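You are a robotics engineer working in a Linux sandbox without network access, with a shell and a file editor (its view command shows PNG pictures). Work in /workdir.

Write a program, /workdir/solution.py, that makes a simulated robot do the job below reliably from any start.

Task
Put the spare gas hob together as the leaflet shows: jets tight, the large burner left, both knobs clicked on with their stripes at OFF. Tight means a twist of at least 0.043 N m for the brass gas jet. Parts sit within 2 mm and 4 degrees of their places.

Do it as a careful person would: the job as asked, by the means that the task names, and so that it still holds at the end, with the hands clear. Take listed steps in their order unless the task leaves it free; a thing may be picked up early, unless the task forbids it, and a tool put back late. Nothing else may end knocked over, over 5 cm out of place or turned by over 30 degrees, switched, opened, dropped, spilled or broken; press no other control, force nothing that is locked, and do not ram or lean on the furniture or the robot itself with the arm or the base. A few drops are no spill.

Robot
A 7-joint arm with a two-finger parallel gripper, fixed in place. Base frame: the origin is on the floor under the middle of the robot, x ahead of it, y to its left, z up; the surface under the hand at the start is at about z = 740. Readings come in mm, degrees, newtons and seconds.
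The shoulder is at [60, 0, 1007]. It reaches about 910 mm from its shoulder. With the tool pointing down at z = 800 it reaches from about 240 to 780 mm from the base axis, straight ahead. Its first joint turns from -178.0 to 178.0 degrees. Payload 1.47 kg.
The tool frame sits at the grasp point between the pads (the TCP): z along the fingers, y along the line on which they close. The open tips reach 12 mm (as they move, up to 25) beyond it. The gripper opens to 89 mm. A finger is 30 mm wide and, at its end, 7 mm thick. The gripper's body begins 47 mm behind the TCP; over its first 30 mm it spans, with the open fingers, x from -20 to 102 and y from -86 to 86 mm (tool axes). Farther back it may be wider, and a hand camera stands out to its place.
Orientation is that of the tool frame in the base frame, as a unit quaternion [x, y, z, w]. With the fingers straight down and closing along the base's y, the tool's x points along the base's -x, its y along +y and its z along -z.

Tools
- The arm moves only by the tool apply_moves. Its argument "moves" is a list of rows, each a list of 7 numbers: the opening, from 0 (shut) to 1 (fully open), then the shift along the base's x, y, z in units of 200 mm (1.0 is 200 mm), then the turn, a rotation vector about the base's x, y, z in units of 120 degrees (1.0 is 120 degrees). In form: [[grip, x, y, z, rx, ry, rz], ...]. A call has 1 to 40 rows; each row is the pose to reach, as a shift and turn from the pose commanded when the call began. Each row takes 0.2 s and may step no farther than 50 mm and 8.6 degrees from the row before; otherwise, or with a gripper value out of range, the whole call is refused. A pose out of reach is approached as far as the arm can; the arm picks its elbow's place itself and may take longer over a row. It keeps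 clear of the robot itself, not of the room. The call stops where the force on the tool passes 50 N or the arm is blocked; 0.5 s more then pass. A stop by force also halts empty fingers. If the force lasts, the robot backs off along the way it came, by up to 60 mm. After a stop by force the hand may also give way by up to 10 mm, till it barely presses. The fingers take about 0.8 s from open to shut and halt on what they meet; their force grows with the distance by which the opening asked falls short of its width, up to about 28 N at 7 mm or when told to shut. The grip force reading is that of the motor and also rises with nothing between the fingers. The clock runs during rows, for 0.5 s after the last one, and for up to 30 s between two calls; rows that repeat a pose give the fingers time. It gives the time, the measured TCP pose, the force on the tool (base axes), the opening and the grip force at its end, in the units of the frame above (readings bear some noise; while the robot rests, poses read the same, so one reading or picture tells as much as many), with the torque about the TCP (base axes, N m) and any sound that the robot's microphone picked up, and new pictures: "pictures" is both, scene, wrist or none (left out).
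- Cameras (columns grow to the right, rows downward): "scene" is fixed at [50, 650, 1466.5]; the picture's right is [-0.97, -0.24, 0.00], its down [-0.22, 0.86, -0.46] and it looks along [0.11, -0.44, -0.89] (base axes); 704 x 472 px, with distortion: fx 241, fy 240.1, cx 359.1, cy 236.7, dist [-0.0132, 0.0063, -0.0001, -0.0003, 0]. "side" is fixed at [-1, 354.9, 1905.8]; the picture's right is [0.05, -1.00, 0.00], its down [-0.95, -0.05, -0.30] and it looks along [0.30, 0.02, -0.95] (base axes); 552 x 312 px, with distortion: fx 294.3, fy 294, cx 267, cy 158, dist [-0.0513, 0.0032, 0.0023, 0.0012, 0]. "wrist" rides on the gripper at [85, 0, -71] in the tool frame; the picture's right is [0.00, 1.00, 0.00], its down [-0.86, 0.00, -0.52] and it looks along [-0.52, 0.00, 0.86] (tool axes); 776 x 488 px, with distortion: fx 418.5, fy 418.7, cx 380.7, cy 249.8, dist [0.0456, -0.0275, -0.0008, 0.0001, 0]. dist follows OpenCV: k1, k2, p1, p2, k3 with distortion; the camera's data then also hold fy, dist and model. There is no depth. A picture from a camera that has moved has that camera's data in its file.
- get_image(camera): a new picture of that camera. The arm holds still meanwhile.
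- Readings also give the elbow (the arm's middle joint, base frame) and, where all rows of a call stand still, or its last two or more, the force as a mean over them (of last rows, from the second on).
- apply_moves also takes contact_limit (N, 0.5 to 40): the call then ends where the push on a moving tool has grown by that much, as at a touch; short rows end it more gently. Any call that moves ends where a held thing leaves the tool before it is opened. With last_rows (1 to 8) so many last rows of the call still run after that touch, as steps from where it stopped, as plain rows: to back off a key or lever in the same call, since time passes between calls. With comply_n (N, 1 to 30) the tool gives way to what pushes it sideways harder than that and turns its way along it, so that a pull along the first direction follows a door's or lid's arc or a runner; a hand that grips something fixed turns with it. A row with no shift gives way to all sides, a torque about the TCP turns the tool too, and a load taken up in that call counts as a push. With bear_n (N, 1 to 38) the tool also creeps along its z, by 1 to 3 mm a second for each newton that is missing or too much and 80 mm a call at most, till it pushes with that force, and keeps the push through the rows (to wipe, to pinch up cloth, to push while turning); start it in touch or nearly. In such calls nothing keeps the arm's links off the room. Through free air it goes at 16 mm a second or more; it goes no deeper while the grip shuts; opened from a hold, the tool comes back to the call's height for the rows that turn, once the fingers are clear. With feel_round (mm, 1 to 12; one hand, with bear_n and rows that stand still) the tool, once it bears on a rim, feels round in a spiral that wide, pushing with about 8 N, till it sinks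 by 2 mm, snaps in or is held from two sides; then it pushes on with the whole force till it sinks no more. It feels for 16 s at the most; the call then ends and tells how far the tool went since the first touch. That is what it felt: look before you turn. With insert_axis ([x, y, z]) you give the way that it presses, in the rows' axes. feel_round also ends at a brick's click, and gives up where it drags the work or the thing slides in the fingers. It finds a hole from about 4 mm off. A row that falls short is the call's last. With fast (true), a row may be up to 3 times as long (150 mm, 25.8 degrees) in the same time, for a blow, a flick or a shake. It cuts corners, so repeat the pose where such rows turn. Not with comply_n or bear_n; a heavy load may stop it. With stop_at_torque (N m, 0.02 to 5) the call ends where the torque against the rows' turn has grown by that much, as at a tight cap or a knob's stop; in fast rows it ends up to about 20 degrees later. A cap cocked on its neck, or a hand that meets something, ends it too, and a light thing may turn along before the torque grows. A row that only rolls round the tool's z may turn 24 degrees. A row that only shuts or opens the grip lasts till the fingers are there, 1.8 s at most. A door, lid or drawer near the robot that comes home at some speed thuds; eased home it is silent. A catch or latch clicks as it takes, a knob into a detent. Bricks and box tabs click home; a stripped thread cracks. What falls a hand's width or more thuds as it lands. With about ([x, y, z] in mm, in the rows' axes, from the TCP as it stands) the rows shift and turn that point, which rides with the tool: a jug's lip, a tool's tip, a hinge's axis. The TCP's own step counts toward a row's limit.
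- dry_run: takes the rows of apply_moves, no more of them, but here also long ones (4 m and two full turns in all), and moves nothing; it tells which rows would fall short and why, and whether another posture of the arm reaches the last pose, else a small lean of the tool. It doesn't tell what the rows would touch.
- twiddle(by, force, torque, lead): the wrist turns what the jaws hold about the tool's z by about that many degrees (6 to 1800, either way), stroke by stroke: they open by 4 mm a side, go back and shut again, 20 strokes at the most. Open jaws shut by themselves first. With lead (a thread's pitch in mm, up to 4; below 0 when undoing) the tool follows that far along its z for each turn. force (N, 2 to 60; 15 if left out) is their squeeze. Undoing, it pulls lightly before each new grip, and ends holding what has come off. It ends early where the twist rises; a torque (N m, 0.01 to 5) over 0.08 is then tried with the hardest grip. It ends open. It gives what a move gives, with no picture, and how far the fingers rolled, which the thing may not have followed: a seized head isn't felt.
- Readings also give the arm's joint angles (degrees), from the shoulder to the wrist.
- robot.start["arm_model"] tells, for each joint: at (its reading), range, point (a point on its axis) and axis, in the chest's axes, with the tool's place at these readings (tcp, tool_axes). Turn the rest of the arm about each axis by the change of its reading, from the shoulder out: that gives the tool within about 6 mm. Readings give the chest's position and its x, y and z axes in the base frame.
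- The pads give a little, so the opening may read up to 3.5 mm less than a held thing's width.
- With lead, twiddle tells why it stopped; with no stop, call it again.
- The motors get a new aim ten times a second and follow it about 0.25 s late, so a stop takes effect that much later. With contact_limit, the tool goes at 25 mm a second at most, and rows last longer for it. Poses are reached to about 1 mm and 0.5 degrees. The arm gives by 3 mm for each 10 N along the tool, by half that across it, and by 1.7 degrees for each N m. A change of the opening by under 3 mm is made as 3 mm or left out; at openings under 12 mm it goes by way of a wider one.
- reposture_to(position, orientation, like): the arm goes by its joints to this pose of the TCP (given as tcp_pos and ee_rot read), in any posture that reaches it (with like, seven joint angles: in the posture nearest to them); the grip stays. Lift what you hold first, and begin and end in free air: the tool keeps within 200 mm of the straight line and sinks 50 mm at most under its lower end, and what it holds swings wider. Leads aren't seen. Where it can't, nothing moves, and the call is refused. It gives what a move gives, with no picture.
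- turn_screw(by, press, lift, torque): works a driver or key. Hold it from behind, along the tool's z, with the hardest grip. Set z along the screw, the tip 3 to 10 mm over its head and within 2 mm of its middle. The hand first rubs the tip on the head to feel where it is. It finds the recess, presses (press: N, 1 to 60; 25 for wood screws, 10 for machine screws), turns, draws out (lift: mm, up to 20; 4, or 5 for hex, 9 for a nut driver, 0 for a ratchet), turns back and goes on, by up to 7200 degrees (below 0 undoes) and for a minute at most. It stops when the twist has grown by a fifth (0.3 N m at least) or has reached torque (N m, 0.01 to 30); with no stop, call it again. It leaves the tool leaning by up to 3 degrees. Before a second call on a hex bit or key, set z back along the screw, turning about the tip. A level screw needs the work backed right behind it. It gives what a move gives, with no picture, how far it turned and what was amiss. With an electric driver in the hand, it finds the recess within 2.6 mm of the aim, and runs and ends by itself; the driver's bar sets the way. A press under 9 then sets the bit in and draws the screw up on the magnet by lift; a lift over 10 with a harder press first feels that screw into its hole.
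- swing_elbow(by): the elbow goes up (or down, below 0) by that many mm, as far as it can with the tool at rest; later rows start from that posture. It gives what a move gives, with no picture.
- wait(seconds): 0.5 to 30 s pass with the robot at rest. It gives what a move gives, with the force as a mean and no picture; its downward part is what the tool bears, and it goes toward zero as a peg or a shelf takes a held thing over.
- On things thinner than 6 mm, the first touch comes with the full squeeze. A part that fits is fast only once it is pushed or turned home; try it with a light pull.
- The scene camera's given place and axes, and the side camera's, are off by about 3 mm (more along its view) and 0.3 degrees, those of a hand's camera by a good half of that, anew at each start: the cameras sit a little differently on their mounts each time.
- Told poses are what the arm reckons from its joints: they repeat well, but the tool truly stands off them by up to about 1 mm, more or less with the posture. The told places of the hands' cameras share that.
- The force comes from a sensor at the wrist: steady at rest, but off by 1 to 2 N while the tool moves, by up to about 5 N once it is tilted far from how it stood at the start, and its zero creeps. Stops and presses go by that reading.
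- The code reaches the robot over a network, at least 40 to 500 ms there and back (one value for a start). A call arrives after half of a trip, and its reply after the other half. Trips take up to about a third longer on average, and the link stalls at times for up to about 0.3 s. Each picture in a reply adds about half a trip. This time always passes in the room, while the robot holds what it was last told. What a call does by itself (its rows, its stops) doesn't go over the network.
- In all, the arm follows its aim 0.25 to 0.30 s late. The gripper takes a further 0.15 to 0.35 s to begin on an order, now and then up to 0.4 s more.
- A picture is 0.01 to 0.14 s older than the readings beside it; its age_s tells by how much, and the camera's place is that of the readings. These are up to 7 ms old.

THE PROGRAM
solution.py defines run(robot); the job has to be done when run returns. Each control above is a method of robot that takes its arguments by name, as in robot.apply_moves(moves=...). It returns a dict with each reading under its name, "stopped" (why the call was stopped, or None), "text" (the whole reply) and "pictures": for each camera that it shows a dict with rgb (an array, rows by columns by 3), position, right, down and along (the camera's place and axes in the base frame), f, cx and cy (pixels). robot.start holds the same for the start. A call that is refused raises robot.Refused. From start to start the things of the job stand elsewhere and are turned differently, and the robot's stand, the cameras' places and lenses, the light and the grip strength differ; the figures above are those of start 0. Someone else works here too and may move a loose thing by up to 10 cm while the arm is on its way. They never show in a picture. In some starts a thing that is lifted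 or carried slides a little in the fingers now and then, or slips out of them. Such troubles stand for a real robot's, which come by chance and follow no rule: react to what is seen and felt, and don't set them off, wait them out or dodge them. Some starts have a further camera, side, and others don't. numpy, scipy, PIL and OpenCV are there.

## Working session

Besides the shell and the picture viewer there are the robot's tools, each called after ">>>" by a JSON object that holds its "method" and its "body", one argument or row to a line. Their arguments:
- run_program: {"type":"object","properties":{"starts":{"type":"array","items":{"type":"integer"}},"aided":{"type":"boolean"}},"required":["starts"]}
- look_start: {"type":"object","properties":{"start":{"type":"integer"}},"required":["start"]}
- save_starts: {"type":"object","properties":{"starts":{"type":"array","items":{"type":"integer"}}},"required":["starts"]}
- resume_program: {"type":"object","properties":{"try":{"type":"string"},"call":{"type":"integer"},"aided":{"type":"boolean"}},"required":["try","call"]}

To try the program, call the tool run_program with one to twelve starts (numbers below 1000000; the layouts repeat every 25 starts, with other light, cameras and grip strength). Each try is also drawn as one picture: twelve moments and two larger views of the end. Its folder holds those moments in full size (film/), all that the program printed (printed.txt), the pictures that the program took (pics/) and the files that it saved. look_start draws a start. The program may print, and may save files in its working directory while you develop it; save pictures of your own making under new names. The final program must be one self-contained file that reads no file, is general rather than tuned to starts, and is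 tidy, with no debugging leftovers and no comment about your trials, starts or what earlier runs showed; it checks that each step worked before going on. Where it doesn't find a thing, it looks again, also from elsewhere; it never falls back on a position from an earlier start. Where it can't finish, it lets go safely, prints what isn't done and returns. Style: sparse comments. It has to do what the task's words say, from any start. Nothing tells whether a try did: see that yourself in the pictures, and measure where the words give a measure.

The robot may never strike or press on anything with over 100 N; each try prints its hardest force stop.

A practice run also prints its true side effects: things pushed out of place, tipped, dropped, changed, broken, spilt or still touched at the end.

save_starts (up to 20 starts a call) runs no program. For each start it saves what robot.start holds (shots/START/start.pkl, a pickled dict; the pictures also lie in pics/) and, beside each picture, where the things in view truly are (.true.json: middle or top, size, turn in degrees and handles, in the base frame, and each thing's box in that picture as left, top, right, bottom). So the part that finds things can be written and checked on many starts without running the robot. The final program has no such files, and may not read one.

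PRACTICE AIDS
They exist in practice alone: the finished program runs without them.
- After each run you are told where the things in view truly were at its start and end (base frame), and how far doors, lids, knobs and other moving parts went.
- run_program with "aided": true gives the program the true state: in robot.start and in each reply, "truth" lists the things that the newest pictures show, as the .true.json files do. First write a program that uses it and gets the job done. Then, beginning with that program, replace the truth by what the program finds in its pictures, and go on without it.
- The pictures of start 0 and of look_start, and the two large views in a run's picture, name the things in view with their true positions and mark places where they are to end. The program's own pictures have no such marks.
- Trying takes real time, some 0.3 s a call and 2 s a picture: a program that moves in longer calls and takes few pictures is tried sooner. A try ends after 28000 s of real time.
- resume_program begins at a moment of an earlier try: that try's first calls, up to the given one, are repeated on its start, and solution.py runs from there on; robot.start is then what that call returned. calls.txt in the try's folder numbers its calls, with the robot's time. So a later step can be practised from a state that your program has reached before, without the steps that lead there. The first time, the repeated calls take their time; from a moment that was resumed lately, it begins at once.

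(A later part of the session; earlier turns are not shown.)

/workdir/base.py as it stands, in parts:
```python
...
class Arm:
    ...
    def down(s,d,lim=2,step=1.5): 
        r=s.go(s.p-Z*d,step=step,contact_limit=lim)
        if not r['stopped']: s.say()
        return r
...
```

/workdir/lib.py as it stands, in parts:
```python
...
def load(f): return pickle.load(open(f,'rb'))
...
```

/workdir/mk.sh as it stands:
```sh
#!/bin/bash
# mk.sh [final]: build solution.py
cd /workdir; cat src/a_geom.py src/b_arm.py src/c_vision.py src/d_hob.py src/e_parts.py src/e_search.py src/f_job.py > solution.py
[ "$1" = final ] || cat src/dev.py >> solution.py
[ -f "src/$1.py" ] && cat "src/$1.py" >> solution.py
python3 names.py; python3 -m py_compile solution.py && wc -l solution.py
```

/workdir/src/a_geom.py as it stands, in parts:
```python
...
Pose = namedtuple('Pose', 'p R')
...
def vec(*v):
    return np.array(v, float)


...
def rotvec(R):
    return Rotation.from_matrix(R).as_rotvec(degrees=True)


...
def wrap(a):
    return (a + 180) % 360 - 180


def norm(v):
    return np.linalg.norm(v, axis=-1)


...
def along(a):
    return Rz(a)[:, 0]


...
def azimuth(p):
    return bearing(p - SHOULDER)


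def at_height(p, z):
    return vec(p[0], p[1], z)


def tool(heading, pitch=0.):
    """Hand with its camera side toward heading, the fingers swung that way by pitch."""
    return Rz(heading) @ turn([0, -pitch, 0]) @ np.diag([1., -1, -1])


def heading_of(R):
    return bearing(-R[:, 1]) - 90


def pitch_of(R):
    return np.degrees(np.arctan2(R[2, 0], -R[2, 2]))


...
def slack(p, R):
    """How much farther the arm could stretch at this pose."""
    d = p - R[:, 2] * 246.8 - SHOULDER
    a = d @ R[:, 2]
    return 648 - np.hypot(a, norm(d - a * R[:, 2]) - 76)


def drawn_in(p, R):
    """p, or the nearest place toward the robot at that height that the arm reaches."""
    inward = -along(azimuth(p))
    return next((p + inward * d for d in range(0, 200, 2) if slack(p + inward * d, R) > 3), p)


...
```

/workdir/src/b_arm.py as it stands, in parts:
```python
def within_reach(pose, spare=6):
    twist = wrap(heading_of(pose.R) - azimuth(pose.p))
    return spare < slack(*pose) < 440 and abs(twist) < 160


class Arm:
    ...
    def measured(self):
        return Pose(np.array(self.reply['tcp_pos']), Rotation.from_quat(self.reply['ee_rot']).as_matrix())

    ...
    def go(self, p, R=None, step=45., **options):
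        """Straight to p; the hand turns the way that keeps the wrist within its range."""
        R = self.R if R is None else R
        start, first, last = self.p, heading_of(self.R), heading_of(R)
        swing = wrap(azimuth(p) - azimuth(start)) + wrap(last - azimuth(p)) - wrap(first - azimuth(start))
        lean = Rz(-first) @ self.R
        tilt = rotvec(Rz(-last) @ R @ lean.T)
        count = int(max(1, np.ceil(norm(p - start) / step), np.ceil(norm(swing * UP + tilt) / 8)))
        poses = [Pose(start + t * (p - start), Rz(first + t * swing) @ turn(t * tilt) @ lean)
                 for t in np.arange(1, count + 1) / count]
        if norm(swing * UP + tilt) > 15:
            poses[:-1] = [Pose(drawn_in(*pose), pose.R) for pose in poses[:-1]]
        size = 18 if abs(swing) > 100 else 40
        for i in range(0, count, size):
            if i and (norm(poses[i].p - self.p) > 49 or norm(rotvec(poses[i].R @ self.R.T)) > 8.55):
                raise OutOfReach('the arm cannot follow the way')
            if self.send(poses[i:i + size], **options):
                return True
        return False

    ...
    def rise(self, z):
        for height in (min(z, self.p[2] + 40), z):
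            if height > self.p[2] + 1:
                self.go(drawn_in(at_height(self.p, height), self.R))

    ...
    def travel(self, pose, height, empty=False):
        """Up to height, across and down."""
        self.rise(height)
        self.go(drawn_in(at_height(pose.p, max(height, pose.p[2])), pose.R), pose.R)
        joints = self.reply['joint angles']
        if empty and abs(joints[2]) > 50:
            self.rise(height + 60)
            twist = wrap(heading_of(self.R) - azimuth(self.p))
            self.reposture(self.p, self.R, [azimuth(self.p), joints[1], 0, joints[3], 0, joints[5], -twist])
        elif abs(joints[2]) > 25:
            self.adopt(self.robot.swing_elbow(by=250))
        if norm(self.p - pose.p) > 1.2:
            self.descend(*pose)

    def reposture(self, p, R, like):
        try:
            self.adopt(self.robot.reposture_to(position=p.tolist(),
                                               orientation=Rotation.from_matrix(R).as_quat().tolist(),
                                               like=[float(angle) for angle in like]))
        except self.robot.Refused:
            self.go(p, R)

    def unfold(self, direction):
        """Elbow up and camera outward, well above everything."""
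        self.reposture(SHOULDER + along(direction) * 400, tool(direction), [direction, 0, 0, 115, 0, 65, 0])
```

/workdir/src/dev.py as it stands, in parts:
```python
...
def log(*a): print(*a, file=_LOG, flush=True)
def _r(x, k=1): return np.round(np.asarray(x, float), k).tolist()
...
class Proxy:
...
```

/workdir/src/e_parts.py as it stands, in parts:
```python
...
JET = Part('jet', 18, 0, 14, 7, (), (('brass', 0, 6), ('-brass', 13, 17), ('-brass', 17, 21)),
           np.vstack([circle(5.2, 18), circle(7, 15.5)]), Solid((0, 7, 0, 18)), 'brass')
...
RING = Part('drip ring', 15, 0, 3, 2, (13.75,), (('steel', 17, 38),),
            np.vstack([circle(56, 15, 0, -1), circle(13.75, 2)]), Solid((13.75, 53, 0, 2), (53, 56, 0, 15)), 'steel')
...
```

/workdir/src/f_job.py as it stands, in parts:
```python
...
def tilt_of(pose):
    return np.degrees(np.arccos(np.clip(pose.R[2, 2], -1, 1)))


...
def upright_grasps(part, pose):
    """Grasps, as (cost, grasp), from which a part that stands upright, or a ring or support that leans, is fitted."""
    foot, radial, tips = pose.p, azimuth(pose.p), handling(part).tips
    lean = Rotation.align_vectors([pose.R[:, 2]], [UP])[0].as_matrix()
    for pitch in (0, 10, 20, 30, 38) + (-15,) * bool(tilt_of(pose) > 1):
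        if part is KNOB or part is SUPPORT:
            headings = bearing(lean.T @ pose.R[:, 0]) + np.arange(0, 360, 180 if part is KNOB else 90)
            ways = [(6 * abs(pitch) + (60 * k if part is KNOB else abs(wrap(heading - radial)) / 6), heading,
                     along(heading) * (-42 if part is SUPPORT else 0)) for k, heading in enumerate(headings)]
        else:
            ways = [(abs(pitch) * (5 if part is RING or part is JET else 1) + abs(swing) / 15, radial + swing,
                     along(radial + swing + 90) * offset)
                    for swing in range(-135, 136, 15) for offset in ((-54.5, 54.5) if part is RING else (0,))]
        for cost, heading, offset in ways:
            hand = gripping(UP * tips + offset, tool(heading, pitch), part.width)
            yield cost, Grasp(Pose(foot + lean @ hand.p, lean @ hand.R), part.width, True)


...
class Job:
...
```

```bash
cd /workdir && python3 - <<'P'
import pickle,glob,json
f=sorted(glob.glob('shots/*/start.pkl'))[0]
d=pickle.load(open(f,'rb'))
print(json.dumps(d['arm_model'])[:2500])
print(d['text'][:1500])
P
grep -E "^(!!|## choose_grasp)" runs/030_start23/log.txt | cut -c1-150 | head -50
```

```text
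{"at": [79.14, -40.94, -54.85, 111.27, -32.56, 94.48, -150.77], "range": [[-175.0, 175.0], [-116.0, 118.0], [-175.0, 175.0], [-3.0, 181.0], [-175.0, 175.0], [-95.0, 178.0], [-175.0, 175.0]], "point": [[60.0, 0.0, 0.0], [60.0, 0.0, 0.0], [23.8, -188.6, 221.3], [70.3, -174.2, 241.1], [384.0, -45.9, 332.9], [384.0, -45.9, 332.9], [450.3, -8.8, 235.9]], "axis": [[0.0, 0.0, 1.0], [-0.9821, 0.1884, 0.0], [-0.1234, -0.6436, 0.7554], [-0.4491, 0.715, 0.5358], [0.8694, 0.4879, 0.0776], [-0.4894, 0.8721, -0.001], [0.0001, -0.001, -1.0]], "slides": [false, false, false, false, false, false, false], "tcp": [450.3, -9.0, 86.1], "tool_axes": [[-1.0, -0.0012, -0.0001], [-0.0012, 1.0, -0.001], [0.0001, -0.001, -1.0]]}
time: 0.0
tcp_pos: [450.3, -8.9, 1093.2]
ee_rot: [-0.001, 1.0, -0.001, 0.0]
force: [0.0, 0.0, 0.0]
moment: [0.0, 0.0, 0.0]
width: 88.8
grasp_force: 0.0
joint angles: [79.1, -40.9, -54.8, 111.3, -32.6, 94.5, -150.8]
elbow: [70.1, -174.0, 1248.0]
chest position: [-0.0, 0.2, 1007.0]
chest axes: [[1.0, 0.0002, 0.0], [-0.0002, 1.0, 0.0], [0.0, 0.0, 1.0]]
## choose_grasp ready False w 18 twist -121 pitch 20 roll -0 slack 428 intr 0
!! advance the arm cannot follow the way
## choose_grasp ready False w 18 twist -120 pitch 20 roll -0 slack 429 intr 0
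!! advance the arm cannot follow the way
## choose_grasp ready False w 18 twist -120 pitch 20 roll -0 slack 431 intr 0
!! advance the arm cannot follow the way
## choose_grasp ready False w 18 twist -120 pitch 20 roll -0 slack 429 intr 0
!! advance the arm cannot follow the way
## choose_grasp ready False w 18 twist -120 pitch 20 roll -0 slack 430 intr 0
!! advance the arm cannot follow the way
## choose_grasp ready False w 18 twist -122 pitch 20 roll -0 slack 430 intr 0
!! advance the arm cannot follow the way
## choose_grasp ready False w 18 twist -120 pitch 20 roll -0 slack 431 intr 0
!! advance the arm cannot follow the way
## choose_grasp ready False w 18 twist -122 pitch 20 roll -0 slack 429 intr 0
!! advance the arm cannot follow the way
## choose_grasp ready False w 18 twist -119 pitch 20 roll -0 slack 432 intr 0
!! advance the arm cannot follow the way
## choose_grasp ready False w 18 twist 61 pitch -20 roll 0 slack 434 intr 0
## choose_grasp ready False w 14 twist 97 pitch 70 roll 0 slack 232 intr 0
## choose_grasp ready True w 14 twist 0 pitch 0 roll 0 slack 338 intr 0
## choose_grasp ready False w 14 twist -25 pitch 0 roll 0 slack 418 intr 0
!! advance the jet is no longer where it was
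## choose_grasp ready False w 14 twist 136 pitch 10 roll 0 slack 426 intr 0
## choose_grasp ready False w 14 twist 95 pitch 70 roll 0 slack 241 intr 0
## choose_grasp ready True w 14 twist 0 pitch 0 roll 0 slack 339 intr 0
## choose_grasp ready True w 26 twist 0 pitch 0 roll 0 slack 230 intr 0
## choose_grasp ready True w 26 twist 0 pitch 0 roll 0 slack 428 intr 0
## choose_grasp ready True w 3 twist 9 pitch 0 roll 0 slack 361 intr 0
## choose_grasp ready True w 3 twist 7 pitch 0 roll 0 slack 267 intr 0
## choose_grasp ready True w 58 twist 0 pitch 0 roll 0 slack 31 intr 0
## choose_grasp ready True w 42 twist 0 pitch 0 roll 0 slack 165 intr 0
## choose_grasp ready True w 60 twist 15 pitch 0 roll 0 slack 90 intr 0
## choose_grasp ready True w 44 twist 0 pitch 0 roll 0 slack 58 intr 0
## choose_grasp ready True w 8 twist -32 pitch 0 roll 0 slack 221 intr 0
## choose_grasp ready True w 8 twist 33 pitch 0 roll 0 slack 109 intr 0
## choose_grasp ready True w 12 twist 8 pitch 0 roll 0 slack 436 intr 0
## choose_grasp ready True w 12 twist -88 pitch 0 roll 0 slack 337 intr 0
## choose_grasp ready True w 12 twist -87 pitch 0 roll 0 slack 405 intr 0
```

```bash
cd /workdir && python3 - <<'P'
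import re,glob,numpy as np,collections
rows=[]
for f in glob.glob('runs/02[5-8]*/log.txt')+glob.glob('runs/030*/log.txt'):
    for l in open(f):
        m=re.search(r' q \[([^]]*)\]',l)
        if m: rows.append((f.split('/')[1],l.split()[0],l.split()[1],list(map(int,m[1].split(',')))))
Q=np.array([r[3] for r in rows]); print(len(Q))
for k in range(7): print(k+1,np.percentile(Q[:,k],[0,.1,1,50,99,99.9,100]))
c=collections.Counter((r[0]) for r in rows if r[3][5]<0); print(c)
c=collections.Counter((r[0]) for r in rows if abs(r[3][4])>100); print(c)
for r in rows:
    if (r[3][5]<0 or abs(r[3][4])>100) and r[0]!='030_start17': print(r)
P
grep -h "out of reach" runs/028*/log.txt runs/030_start4*/log.txt | grep -v swing_elbow | sed -E 's/Mz \S+ //; s/ F \[[^]]*\]//; s/out of reach, approached as far as the arm can//' | cut -c1-200 | head -30
```

```text
15317
1 [-134.  -80.  -58.   25.  104.  139.  152.]
2 [-116.    -104.     -60.      18.      66.      81.684   92.   ]
3 [-158. -130.  -76.   -2.   46.   80.  147.]
4 [ -4.     22.316  42.    114.    164.    181.    182.   ]
5 [-164.    -137.368  -64.       0.      57.      81.684  101.   ]
6 [-79.    -52.684  -1.     47.     90.    101.    105.   ]
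7 [-162.   -158.   -144.84    0.    117.    150.    165.  ]
Counter({'027_start2': 31, '027_start11': 25, '030_start17': 15, '028_start63': 9, '025_start1': 7, '028_start77': 7, '025_start4': 7, '025_start2': 6, '025_start7': 6, '028_start79': 5, '027_start1': 5, '028_start14': 4, '028_start34': 4, '028_start32': 4, '030_start48': 4, '030_start23': 4, '028_start53': 3, '028_start80': 3, '028_start59': 3, '028_start51': 2, '027_start9': 2, '028_start83': 2, '030_start43': 2, '028_start60': 1})
Counter({'030_start17': 51, '027_start11': 6, '030_start48': 4, '030_start23': 4, '027_start2': 1})
('028_start14', '111', 'travel.descend.go', [31, -1, 11, 158, 3, -2, -2])
('028_start14', '185', 'travel.descend.go', [58, -8, 13, 165, 27, -2, -20])
('028_start14', '227', 'travel.descend.go', [30, -1, 30, 158, 12, -2, -10])
('028_start14', '592', 'travel.descend.go', [60, 4, 6, 152, -7, -1, 6])
('025_start1', '47', 'descend.go._send2', [41, -5, 25, 162, 30, -2, -23])
('025_start1', '59', 'descend.go._send2', [42, -5, 22, 162, 29, -2, -21])
('025_start1', '71', 'descend.go._send2', [43, -5, 21, 162, 27, -3, -20])
('025_start1', '155', 'descend.go._send2', [30, -6, -3, 164, 0, -3, 0])
('025_start1', '810', 'descend.go._send2', [76, -7, 5, 165, 7, -3, -5])
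('025_start1', '842', 'descend.go._send2', [85, -6, -17, 163, -23, -2, 17])
('025_start1', '910', 'descend.go._send2', [44, -4, 3, 162, 6, -3, -5])
('028_start60', '468', 'travel.descend.go', [-57, -7, -6, 165, -10, -3, 7])
('025_start2', '29', 'descend.go._send2', [40, 2, 4, 155, 2, -2, -2])
('025_start2', '55', 'descend.go._send2', [34, 4, 8, 152, -7, -1, 5])
('025_start2', '65', 'descend.go._send2', [38, 4, 4, 152, -5, -1, 4])
('025_start2', '140', 'descend.go._send2', [30, -4, 6, 161, 9, -3, -7])
('025_start2', '217', 'descend.go._send2', [29, 1, 20, 155, -1, -1, 1])
('025_start2', '661', 'descend.go._send2', [53, 3, 7, 153, -2, -1, 2])
('028_start79', '29', 'travel.descend.go', [44, 2, 12, 154, -4, -1, 3])
('028_start79', '33', 'travel.descend.go', [44, 2, 11, 154, -4, -1, 3])
('028_start79', '100', 'travel.descend.go', [51, -6, 6, 164, 14, -4, -10])
('028_start79', '192', 'travel.descend.go', [27, -1, 6, 159, 3, -2, -2])
('028_start79', '196', 'travel.descend.go', [36, -6, 5, 163, 9, -3, -7])
('027_start11', '31', 'descend.go._send2', [22, -2, 14, 159, 10, -2, -8])
('027_start11', '98', 'descend.go._send2', [19, -6, -4, 164, -11, -3, 9])
('027_start11', '761', 'descend.go._send2', [11, 15, -2, 129, -105, 20, 127])
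('027_start11', '933', 'descend.go._send2', [-35, -4, -22, 161, -22, -3, 17])
('027_start11', '1148', 'descend.go._send2', [59, 2, -5, 154, 0, -1, 0])
('027_start11', '1227', 'descend.go._send2', [57, 70, 0, 58, 2, -4, -3])
('027_start11', '1229', 'rise.go._send2', [58, 65, 0, 62, 2, -2, -3])
('027_start11', '1314', 'descend.go._send2', [-52, -4, 2, 162, 0, -3, 0])
('027_start11', '1381', 'descend.go._send2', [-23, 3, -28, 153, 20, -1, -16])
('027_start11', '1519', 'descend.go._send2', [75, 2, -18, 154, 12, -2, -9])
('027_start11', '1654', 'descend.go._send2', [55, 70, 1, 58, -15, -4, 13])
('027_start11', '1656', 'rise.go._send2', [55, 65, 2, 61, -15, -1, 13])
('027_start11', '1753', 'descend.go._send2', [-1, 18, 12, 127, -113, 28, 134])
('027_start11', '1755', 'rise.go._send2', [-1, 13, 12, 128, -105, 26, 125])
('027_start11', '1813', 'descend.go._send2', [5, 17, 4, 126, -102, 21, 124])
('027_start11', '1818', 'descend.go._send2', [6, 18, 5, 127, -114, 26, 136])
('027_start11', '1820', 'rise.go._send2', [5, 12, 5, 128, -106, 24, 127])
('027_start11', '2074', 'descend.go._send2', [-44, -4, -10, 162, -12, -3, 9])
('027_start11', '2306', 'descend.go._send2', [-53, 3, -2, 153, 2, -1, -2])
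('027_start11', '2459', 'descend.go._send2', [55, 2, 0, 154, -2, -1, 2])
('027_start11', '2543', 'travel.go._send2', [31, -13, 1, 151, -69, -3, 65])
('027_start11', '2544', 'travel.go._send2', [60, 0, -18, 143, -36, -9, 30])
('027_start11', '2545', 'descend.go._send2', [60, 0, -18, 143, -36, -9, 30])
('027_start11', '2697', 'descend.go._send2', [54, 71, 2, 56, -23, -3, 20])
('027_start11', '2775', 'descend.go._send2', [66, 2, -10, 154, 8, -1, -6])
('027_start11', '2910', 'descend.go._send2', [-36, -4, -20, 161, -24, -2, 18])
('027_start11', '2999', 'descend.go._send2', [56, 70, 0, 59, -16, -4, 14])
('027_start11', '3001', 'rise.go._send2', [55, 65, 2, 62, -16, -2, 14])
('027_start11', '3103', 'descend.go._send2', [22, 3, 6, 153, -4, -1, 3])
('027_start11', '3123', 'descend.go._send2', [19, -7, -9, 165, -17, -3, 13])
('027_start11', '3326', 'descend.go._send2', [32, -4, 25, 161, 26, -2, -20])
('028_start77', '29', 'travel.descend.go', [40, 1, 3, 155, -2, -2, 1])
('028_start77', '96', 'travel.descend.go', [28, -4, 9, 161, 10, -3, -8])
('028_start77', '169', 'travel.descend.go', [29, 2, 18, 155, -8, -1, 6])
('028_start77', '341', 'put_down.lower.go', [38, 17, 2, 137, -15, -3, 12])
('028_start77', '342', 'put_down.let_go.grip', [38, 16, 2, 137, -15, -3, 12])
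('028_start77', '420', 'travel.descend.go', [59, 3, 2, 153, -1, -1, 0])
('028_start77', '446', 'travel.descend.go', [37, -3, -12, 161, -9, -3, 6])
('028_start63', '32', 'travel.descend.go', [10, 2, 12, 154, -6, -2, 5])
('028_start63', '43', 'travel.descend.go', [9, 2, 13, 154, -4, -2, 3])
('028_start63', '47', 'travel.descend.go', [8, -5, 15, 163, 18, -3, -14])
('028_start63', '195', 'travel.descend.go', [8, -6, 3, 164, 3, -3, -2])
('028_start63', '224', 'travel.descend.go', [20, 1, -6, 156, 1, -1, 0])
('028_start63', '229', 'travel.descend.go', [19, 1, -6, 156, 2, -2, -1])
('028_start63', '262', 'travel.descend.go', [0, -3, -6, 161, -11, -3, 8])
('028_start63', '626', 'travel.descend.go', [27, -8, 6, 166, 14, -3, -11])
('028_start63', '655', 'travel.descend.go', [-20, -3, 9, 160, 8, -2, -6])
('028_start53', '29', 'travel.descend.go', [-8, -2, 2, 159, -2, -2, 1])
('028_start53', '92', 'travel.descend.go', [6, -1, -1, 158, -4, -2, 3])
('028_start53', '495', 'travel.descend.go', [0, 5, -9, 151, 10, -1, -8])
('028_start51', '101', 'travel.descend.go', [29, -6, -2, 164, -1, -3, 1])
('028_start51', '577', 'travel.descend.go', [78, -7, 4, 165, 10, -3, -8])
('028_start80', '172', 'travel.descend.go', [23, 1, 15, 156, -2, -2, 2])
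('028_start80', '192', 'travel.descend.go', [13, -5, 7, 163, 14, -3, -11])
('028_start80', '432', 'travel.descend.go', [32, 0, 31, 157, 4, -2, -4])
('028_start59', '29', 'travel.descend.go', [7, -2, 13, 159, 7, -2, -5])
('028_start59', '33', 'travel.descend.go', [7, -1, 13, 158, 7, -2, -6])
('028_start59', '504', 'travel.descend.go', [35, -3, -10, 160, -9, -2, 7])
('028_start34', '29', 'travel.descend.go', [5, -2, 14, 159, 3, -2, -2])
('028_start34', '33', 'travel.descend.go', [5, -1, 13, 158, 3, -2, -2])
('028_start34', '590', 'travel.descend.go', [37, -2, -12, 160, -6, -2, 5])
('028_start34', '615', 'travel.descend.go', [-15, -8, -10, 166, -22, -3, 16])
('028_start32', '29', 'travel.descend.go', [-2, -4, 5, 162, 9, -3, -8])
('028_start32', '98', 'travel.descend.go', [-9, 0, -8, 157, 3, -2, -3])
('028_start32', '186', 'travel.descend.go', [-30, -1, -5, 159, -2, -2, 1])
('028_start32', '425', 'travel.descend.go', [8, -4, 6, 161, 10, -3, -8])
('025_start7', '29', 'descend.go._send2', [-2, -4, 4, 162, 5, -2, -4])
('025_start7', '97', 'descend.go._send2', [-11, 0, -7, 157, -2, -2, 2])
('025_start7', '204', 'descend.go._send2', [12, 2, -20, 154, 10, -2, -7])
('025_start7', '263', 'descend.go._send2', [-6, -2, -32, 158, -15, -2, 11])
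('025_start7', '613', 'descend.go._send2', [6, -4, 8, 161, 9, -3, -7])
('025_start7', '655', 'descend.go._send2', [15, -3, -7, 160, -2, -3, 1])
('027_start9', '29', 'descend.go._send2', [7, -2, 12, 158, 6, -2, -5])
('027_start9', '622', 'descend.go._send2', [18, -3, 11, 160, 9, -3, -7])
('027_start1', '98', 'descend.go._send2', [24, -6, 3, 164, -2, -3, 2])
('027_start1', '295', 'descend.go._send2', [64, -6, -16, 163, -26, -3, 20])
('027_start1', '672', 'descend.go._send2', [80, -7, -4, 165, -12, -3, 9])
('027_start1', '792', 'descend.go._send2', [78, -7, 5, 165, 14, -4, -10])
('027_start1', '855', 'descend.go._send2', [43, -7, 1, 165, 6, -3, -4])
('028_start83', '32', 'travel.descend.go', [34, -7, -3, 165, -6, -3, 4])
('028_start83', '474', 'travel.descend.go', [58, -2, 18, 160, 14, -2, -10])
('027_start2', '29', 'descend.go._send2', [39, 1, 4, 155, -1, -2, 1])
('027_start2', '89', 'descend.go._send2', [28, -4, 9, 161, 11, -2, -9])
('027_start2', '162', 'descend.go._send2', [28, 2, 19, 155, -7, -1, 5])
('027_start2', '245', 'descend.go._send2', [26, -6, -14, 164, -25, -3, 18])
('027_start2', '618', 'descend.go._send2', [35, -3, -10, 160, -5, -3, 4])
('027_start2', '653', 'descend.go._send2', [33, -3, -8, 161, -7, -2, 6])
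('027_start2', '688', 'descend.go._send2', [56, 3, 4, 153, -3, -1, 3])
('027_start2', '766', 'descend.go._send2', [70, 0, -27, 157, 1, -2, -1])
('027_start2', '790', 'descend.go._send2', [68, 2, -9, 154, 3, -1, -2])
('027_start2', '869', 'descend.go._send2', [37, -3, -12, 160, -12, -2, 9])
('027_start2', '874', 'descend.go._send2', [61, 3, 0, 153, -3, -2, 3])
('027_start2', '1001', 'descend.go._send2', [107, 31, -9, 111, -12, -2, 19])
('027_start2', '1121', 'descend.go._send2', [-15, 44, 12, 85, 100, -6, -106])
('027_start2', '1123', 'rise.go._send2', [-10, 38, 5, 93, 77, -2, -79])
('027_start2', '1161', 'descend.go._send2', [2, -5, 13, 162, 13, -2, -10])
('027_start2', '1183', 'descend.go._send2', [65, -2, 21, 159, 12, -2, -10])
('027_start2', '1251', 'travel.go._send2', [71, 41, 60, 107, 65, -41, -79])
('027_start2', '1252', 'rise.go._send2', [72, 36, 60, 103, 77, -38, -88])
('027_start2', '1253', 'rise.go._send2', [72, 35, 60, 100, 84, -38, -95])
('027_start2', '1255', 'reposture.go._send2', [72, 35, 60, 100, 84, -38, -95])
('027_start2', '1256', 'descend.go._send2', [72, 45, 58, 110, 57, -43, -73])
('027_start2', '1258', 'rise.go._send2', [72, 40, 58, 108, 65, -40, -78])
('027_start2', '1411', 'descend.go._send2', [-1, 44, -7, 87, 101, 3, -97])
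('027_start2', '1494', 'descend.go._send2', [92, -4, -17, 162, -22, -3, 16])
('027_start2', '1618', 'descend.go._send2', [14, -5, -3, 163, -5, -3, 4])
('027_start2', '1623', 'descend.go._send2', [-21, 46, 21, 85, 93, -10, -104])
('027_start2', '1625', 'rise.go._send2', [-10, 38, 4, 92, 74, -2, -75])
('027_start2', '1665', 'descend.go._send2', [84, -2, -1, 159, 2, -2, -2])
('027_start2', '1913', 'descend.go._send2', [62, 0, -20, 157, 3, -2, -2])
('027_start2', '1935', 'descend.go._send2', [76, 2, -16, 154, 7, -2, -6])
('027_start2', '2071', 'descend.go._send2', [110, 31, -10, 111, 0, -2, 8])
('027_start2', '2131', 'descend.go._send2', [6, -3, 24, 160, 17, -2, -13])
('025_start4', '29', 'descend.go._send2', [43, 2, 12, 155, -7, -2, 6])
('025_start4', '91', 'descend.go._send2', [50, -7, 7, 165, 11, -3, -8])
('025_start4', '225', 'descend.go._send2', [48, -1, -18, 158, -12, -2, 10])
('025_start4', '545', 'lower.go._send2', [104, 24, -55, 132, -76, -1, 109])
('025_start4', '546', 'let_go.grip._send2', [104, 24, -55, 132, -77, -1, 109])
('025_start4', '748', 'descend.go._send2', [63, 5, 8, 151, -10, -1, 8])
('025_start4', '778', 'descend.go._send2', [76, 4, -2, 152, 3, -1, -2])
('030_start48', '100', 'grip.travel.go', [101, -58, -130, 112, -157, -51, 52])
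('030_start48', '101', 'grip.travel.go', [119, -69, -137, 87, -163, -76, 50])
('030_start48', '102', 'travel.rise.go', [118, -63, -135, 90, -161, -78, 52])
('030_start48', '103', 'travel.rise.go', [117, -61, -134, 90, -160, -79, 54])
('030_start23', '230', 'grip.travel.go', [101, -60, -130, 110, -159, -55, 53])
('030_start23', '231', 'grip.travel.go', [115, -66, -135, 93, -162, -72, 51])
('030_start23', '232', 'travel.rise.go', [113, -61, -133, 95, -160, -74, 54])
('030_start23', '233', 'travel.rise.go', [113, -59, -132, 96, -158, -75, 55])
('030_start43', '198', 'travel.descend.go', [39, -6, 7, 164, 12, -3, -9])
('030_start43', '364', 'travel.descend.go', [-30, -7, -27, 163, -42, -2, 32])
491 look_at.travel.go t 884.4 [693.9, 276.5, 942.0] w 4.0 q [20, 64, 14, 21, -9, 96, -116] : row 5 (row 5: the arm is stretched; short by 3.0 mm and 4.0 degrees)
511 look_at.travel.go t 923.6 [694.5, 276.3, 941.6] w 3.3 q [25, 64, -16, 22, 18, 96, -118] : row 6 (row 6: the arm is stretched; short by 5.0 mm and 8.0 degrees)
539 look_at.travel.go t 971.4 [696.5, 275.4, 941.3] w 2.3 q [11, 72, 83, 21, -72, 104, -100] : row 6 (row 6: the arm is stretched; short by 4.0 mm and 4.0 degrees)
497 look_at.travel.go t 930.8 [217.2, 674.3, 932.8] w 2.1 q [88, 70, -56, 19, 44, 100, 100] : row 7 (row 7: the arm is stretched; short by 5.0 mm and 8.0 degrees)
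36 grip.travel.go t 60.8 [297.3, -49.2, 843.9] w 28.1 q [11, -115, -90, 181, -83, 88, -12] : row 8 (row 8: joint 2, 4 at its end (1 is at the shoulder); short by 2.0 mm and 3.0 degrees)
47 grip.travel.go t 83.3 [297.9, -49.5, 842.8] w 28.4 q [11, -116, -91, 181, -84, 89, -12] : row 8 (row 8: joint 2, 4 at its end (1 is at the shoulder); short by 1.0 mm and 3.0 degrees)
59 grip.travel.go t 107.2 [297.0, -50.0, 843.8] w 27.5 q [11, -116, -90, 181, -84, 89, -11] : row 8 (row 8: joint 2, 4 at its end (1 is at the shoulder); short by 1.0 mm and 3.0 degrees)
70 grip.travel.go t 128.6 [296.9, -50.2, 844.0] w 27.5 q [10, -116, -90, 181, -84, 89, -12] : row 8 (row 8: joint 2, 4 at its end (1 is at the shoulder); short by 1.0 mm and 3.0 degrees)
```

```bash
cd /workdir && python3 - <<'P'
import re
def sub(f,a,b,n=1):
    s=open(f).read(); assert s.count(a)>=1,(f,a); 
    if n: assert s.count(a)==n,(f,a,s.count(a))
    open(f,'w').write(s.replace(a,b))
sub('src/a_geom.py','''def drawn_in(p, R):
    """p, or the nearest place toward the robot at that height that the arm reaches."""
    inward = -along(azimuth(p))
    return next((p + inward * d for d in range(0, 200, 2) if slack(p + inward * d, R) > 3), p)
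''','''def in_span(p, R, most=445):
    """p, or the nearest place toward or away from the robot where the arm is neither stretched nor folded up."""
    way = along(azimuth(p)) * (1 if slack(p, R) >= most else -1)
    return next((p + way * d for d in range(0, 200, 2) if 3 < slack(p + way * d, R) < most), p)
''')
sub('src/b_arm.py','''            poses[:-1] = [Pose(drawn_in(*pose), pose.R) for pose in poses[:-1]]
        size = 18 if abs(swing) > 100 else 40
        for i in range(0, count, size):
''','''            places = [start] + [in_span(*pose, most=410) for pose in poses[:-1]] + [p]
            poses = [Pose(q, pose.R) for pose, a, b in zip(poses, places, places[1:])
                     for q in np.linspace(a, b, int(norm(b - a) / 47) + 2)[1:]]
        size = 18 if abs(swing) > 100 else 40
        for i in range(0, len(poses), size):
''')
sub('src/b_arm.py','self.go(drawn_in(at_height(self.p, height), self.R))','self.go(in_span(at_height(self.p, height), self.R))')
sub('src/b_arm.py','''        """Up to height, across and down."""
        self.rise(height)
        self.go(drawn_in(at_height(pose.p, max(height, pose.p[2])), pose.R), pose.R)
        joints = self.reply['joint angles']
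        if empty and abs(joints[2]) > 50:
            self.rise(height + 60)
            twist = wrap(heading_of(self.R) - azimuth(self.p))
            self.reposture(self.p, self.R, [azimuth(self.p), joints[1], 0, joints[3], 0, joints[5], -twist])
''','''        """Up to height, across and down. With an empty hand, a bad posture of the arm is put right on the way."""
        self.rise(height)
        over, high = [in_span(at_height(pose.p, max(z, pose.p[2])), pose.R) for z in (height, height + 60)]
        try:
            self.go(over, pose.R)
        except OutOfReach:
            if not empty:
                raise
        joints = self.reply['joint angles']
        if empty and (abs(joints[2]) > 50 or joints[5] < -15 or norm(self.p - over) > 15):
            self.rise(height + 60)
            twist = wrap(heading_of(pose.R) - azimuth(high))
            self.reposture(high, pose.R, [azimuth(high), joints[1], 0, joints[3], 0, abs(joints[5]), -twist])
''')
sub('src/f_job.py','''    for pitch in (0, 10, 20, 30, 38) + (-15,) * bool(tilt_of(pose) > 1):
''','''    for pitch in (0,) if part is JET else (0, 10, 20, 30, 38) + (-15,) * bool(tilt_of(pose) > 1):
''')
sub('src/f_job.py','(5 if part is RING or part is JET else 1)','(5 if part is RING else 1)')
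P
grep -n drawn_in src/*.py
cat > src/stress.py <<'P'


def run(robot):
    rng = np.random.default_rng(int(abs(robot.start['tcp_pos'][1]) * 10))
    job = Job(Proxy(robot)); arm = job.arm
    arm.unfold(0)
    n = bad = 0
    while n < 90:
        p = vec(rng.uniform(270, 480), rng.uniform(-150, 150) if n % 3 else rng.uniform(-550, 550), 860)
        pose = Pose(p, tool(azimuth(p) + rng.uniform(-145, 145), rng.choice([-20, 0, 0, 10, 20, 25, 25, 30, 38])))
        if not within_reach(pose) or (n % 3 and slack(*pose) < 380):
            continue
        n += 1
        log('## to', _r(p, 0), 'twist', round(wrap(heading_of(pose.R) - azimuth(p))), 'pitch', round(pitch_of(pose.R)), 'slack', round(slack(*pose)))
        try:
            arm.travel(pose, 865, empty=n % 4 != 1)
        except (Trouble, robot.Refused) as e:
            log('!!', e); bad += 1
        if norm(arm.measured.p - p) > 3 or norm(rotvec(arm.measured.R @ pose.R.T)) > 2:
            log('!! missed', _r(arm.measured.p - p)); bad += 1
    print('bad', bad)
    arm.rise(950)
P
./mk.sh stress
```

```text
1753 solution.py
```

>>> {"method": "run_program", "body": {
  "starts": [0,2],
  "aided": true
}}

```text
start 0: the program ran to its end; ended at 596 s after 381 calls; force stops 0; side effects: none; picture: runs/031_start0/film.png
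truly, at the start (base frame, mm): spare gas hob middle [446.0, 379.0, 770.0], turned -41.0 degrees; mixing tube middle [379.0, 59.0, 753.0], turned 15.0 degrees; steel drip ring middle [503.0, 19.0, 747.0], turned -51.0 degrees; large burner crown middle [747.0, -91.0, 749.0], turned -121.0 degrees; large burner cap middle [595.0, -91.0, 748.0], turned 120.0 degrees; iron pan support middle [729.0, 128.0, 768.0], turned 43.0 degrees; mixing tube middle [237.0, 305.0, 753.0], turned 19.0 degrees; steel drip ring middle [142.0, 535.0, 747.0], turned 25.0 degrees; small burner crown middle [-55.0, 605.0, 749.0], turned -161.0 degrees; small burner cap middle [84.0, 729.0, 748.0], turned 126.0 degrees; iron pan support middle [293.0, 674.0, 768.0], turned 26.0 degrees; brass gas jet middle [376.0, 163.0, 747.0], turned -146.0 degrees; black gas knob middle [419.0, 128.0, 753.0], turned -39.0 degrees; brass gas jet middle [333.0, 189.0, 747.0], turned 119.0 degrees; black gas knob middle [132.0, 337.0, 753.0], turned -11.0 degrees
truly, at the end (base frame, mm): spare gas hob middle [446.0, 379.0, 770.0], turned -41.0 degrees; mixing tube middle [379.0, 59.0, 753.0], turned 15.0 degrees; steel drip ring middle [503.0, 19.0, 747.0], turned -51.0 degrees; large burner crown middle [747.0, -91.0, 749.0], turned -121.0 degrees; large burner cap middle [595.0, -91.0, 748.0], turned 120.0 degrees; iron pan support middle [729.0, 128.0, 768.0], turned 43.0 degrees; mixing tube middle [237.0, 305.0, 753.0], turned 19.0 degrees; steel drip ring middle [142.0, 535.0, 747.0], turned 25.0 degrees; small burner crown middle [-55.0, 605.0, 749.0], turned -161.0 degrees; small burner cap middle [84.0, 729.0, 748.0], turned 126.0 degrees; iron pan support middle [293.0, 674.0, 768.0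], turned 26.0 degrees; brass gas jet middle [376.0, 163.0, 747.0], turned -146.0 degrees; black gas knob middle [419.0, 128.0, 753.0], turned -39.0 degrees; brass gas jet middle [333.0, 189.0, 747.0], turned 119.0 degrees; black gas knob middle [132.0, 337.0, 753.0], turned -11.0 degrees
bad 0

start 2: the program ran to its end; ended at 655 s after 363 calls; force stops 0; side effects: none; picture: runs/031_start2/film.png
truly, at the start (base frame, mm): spare gas hob middle [526.0, 422.0, 770.0], turned -45.0 degrees; mixing tube middle [317.0, 298.0, 753.0], turned 3.0 degrees; steel drip ring middle [622.0, 79.0, 747.0], turned 6.0 degrees; large burner crown middle [746.0, -1.0, 749.0], turned 103.0 degrees; large burner cap middle [674.0, -62.0, 748.0], turned -133.0 degrees; iron pan support middle [834.0, 186.0, 768.0], turned -80.0 degrees; mixing tube middle [367.0, 352.0, 753.0], turned 38.0 degrees; steel drip ring middle [188.0, 488.0, 747.0], turned 50.0 degrees; small burner crown middle [153.0, 602.0, 749.0], turned -82.0 degrees; small burner cap middle [152.0, 795.0, 748.0], turned -29.0 degrees; iron pan support middle [321.0, 630.0, 768.0], turned -39.0 degrees; brass gas jet middle [417.0, 248.0, 747.0], turned -10.0 degrees; black gas knob middle [453.0, 197.0, 753.0], turned 117.0 degrees; brass gas jet middle [397.0, 323.0, 747.0], turned 11.0 degrees; black gas knob middle [291.0, 419.0, 753.0], turned -25.0 degrees
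truly, at the end (base frame, mm): spare gas hob middle [526.0, 422.0, 770.0], turned -45.0 degrees; mixing tube middle [317.0, 298.0, 753.0], turned 3.0 degrees; steel drip ring middle [622.0, 79.0, 747.0], turned 6.0 degrees; large burner crown middle [746.0, -1.0, 749.0], turned 103.0 degrees; large burner cap middle [674.0, -62.0, 748.0], turned -133.0 degrees; iron pan support middle [834.0, 186.0, 768.0], turned -80.0 degrees; mixing tube middle [367.0, 352.0, 753.0], turned 38.0 degrees; steel drip ring middle [188.0, 488.0, 747.0], turned 50.0 degrees; small burner crown middle [153.0, 602.0, 749.0], turned -82.0 degrees; small burner cap middle [152.0, 795.0, 748.0], turned -29.0 degrees; iron pan support middle [321.0, 630.0, 768.0], turned -39.0 degrees; brass gas jet middle [417.0, 248.0, 747.0], turned -10.0 degrees; black gas knob middle [453.0, 197.0, 753.0], turned 117.0 degrees; brass gas jet middle [397.0, 323.0, 747.0], turned 11.0 degrees; black gas knob middle [291.0, 419.0, 753.0], turned -25.0 degrees
bad 0
```

```bash
cd /workdir && for d in runs/031*; do echo $d; grep -c reposture_to $d/log.txt; grep -c swing_elbow $d/log.txt; grep -B2 -A1 -E "out of reach|REFUSED|^!!" $d/log.txt | grep -B2 -A1 -E "\(row|REFUSED|^!!" | sed -E 's/Mz \S+ //; s/ F \[[^]]*\]//; s/out of reach, approached as far as the arm can//; s/ w 88\.[0-9]//' | cut -c1-190 | head -24; done; python3 - <<'P'
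import re,glob,numpy as np
rows=[]
for f in glob.glob('/workdir/runs/031*/log.txt'):
    for l in open(f):
        m=re.search(r' q \[([^]]*)\]',l)
        if m: rows.append(list(map(int,m[1].split(','))))
Q=np.array(rows)
for k in range(7): print(k+1,np.percentile(Q[:,k],[0,1,10,50,90,99,100]))
P
```

```text
runs/031_start0
19
29
runs/031_start2
14
32
94 travel.rise.go t 176.4 [297.9, -127.7, 904.6] q [-74, -51, 50, 156, 29, 67, 86] 
95 travel.rise.go t 177.4 [298.0, -127.7, 925.2] q [-74, -52, 47, 154, 27, 71, 86] 
96 reposture_to REFUSED it found no way there; nothing moved
97 travel.reposture.go t 178.8 [298.0, -127.7, 925.0] q [-74, -52, 47, 154, 27, 71, 86] 
1 [-133.   -75.   -45.    -3.    38.8   75.7  154. ]
2 [-67.   -63.   -35.   -22.    14.    48.32  54.  ]
3 [-118.    -84.06  -41.      5.     41.     96.8   142.  ]
4 [ 49.  68. 122. 156. 163. 165. 166.]
5 [-131.    -61.16  -32.      0.     27.     63.58   72.  ]
6 [-19.    -9.96  24.2   47.    69.    86.58  99.  ]
7 [-156.   -150.   -118.8    15.    121.    153.16  159.  ]
```

```bash
cd /workdir && ./mk.sh
```

```text
1731 solution.py
```

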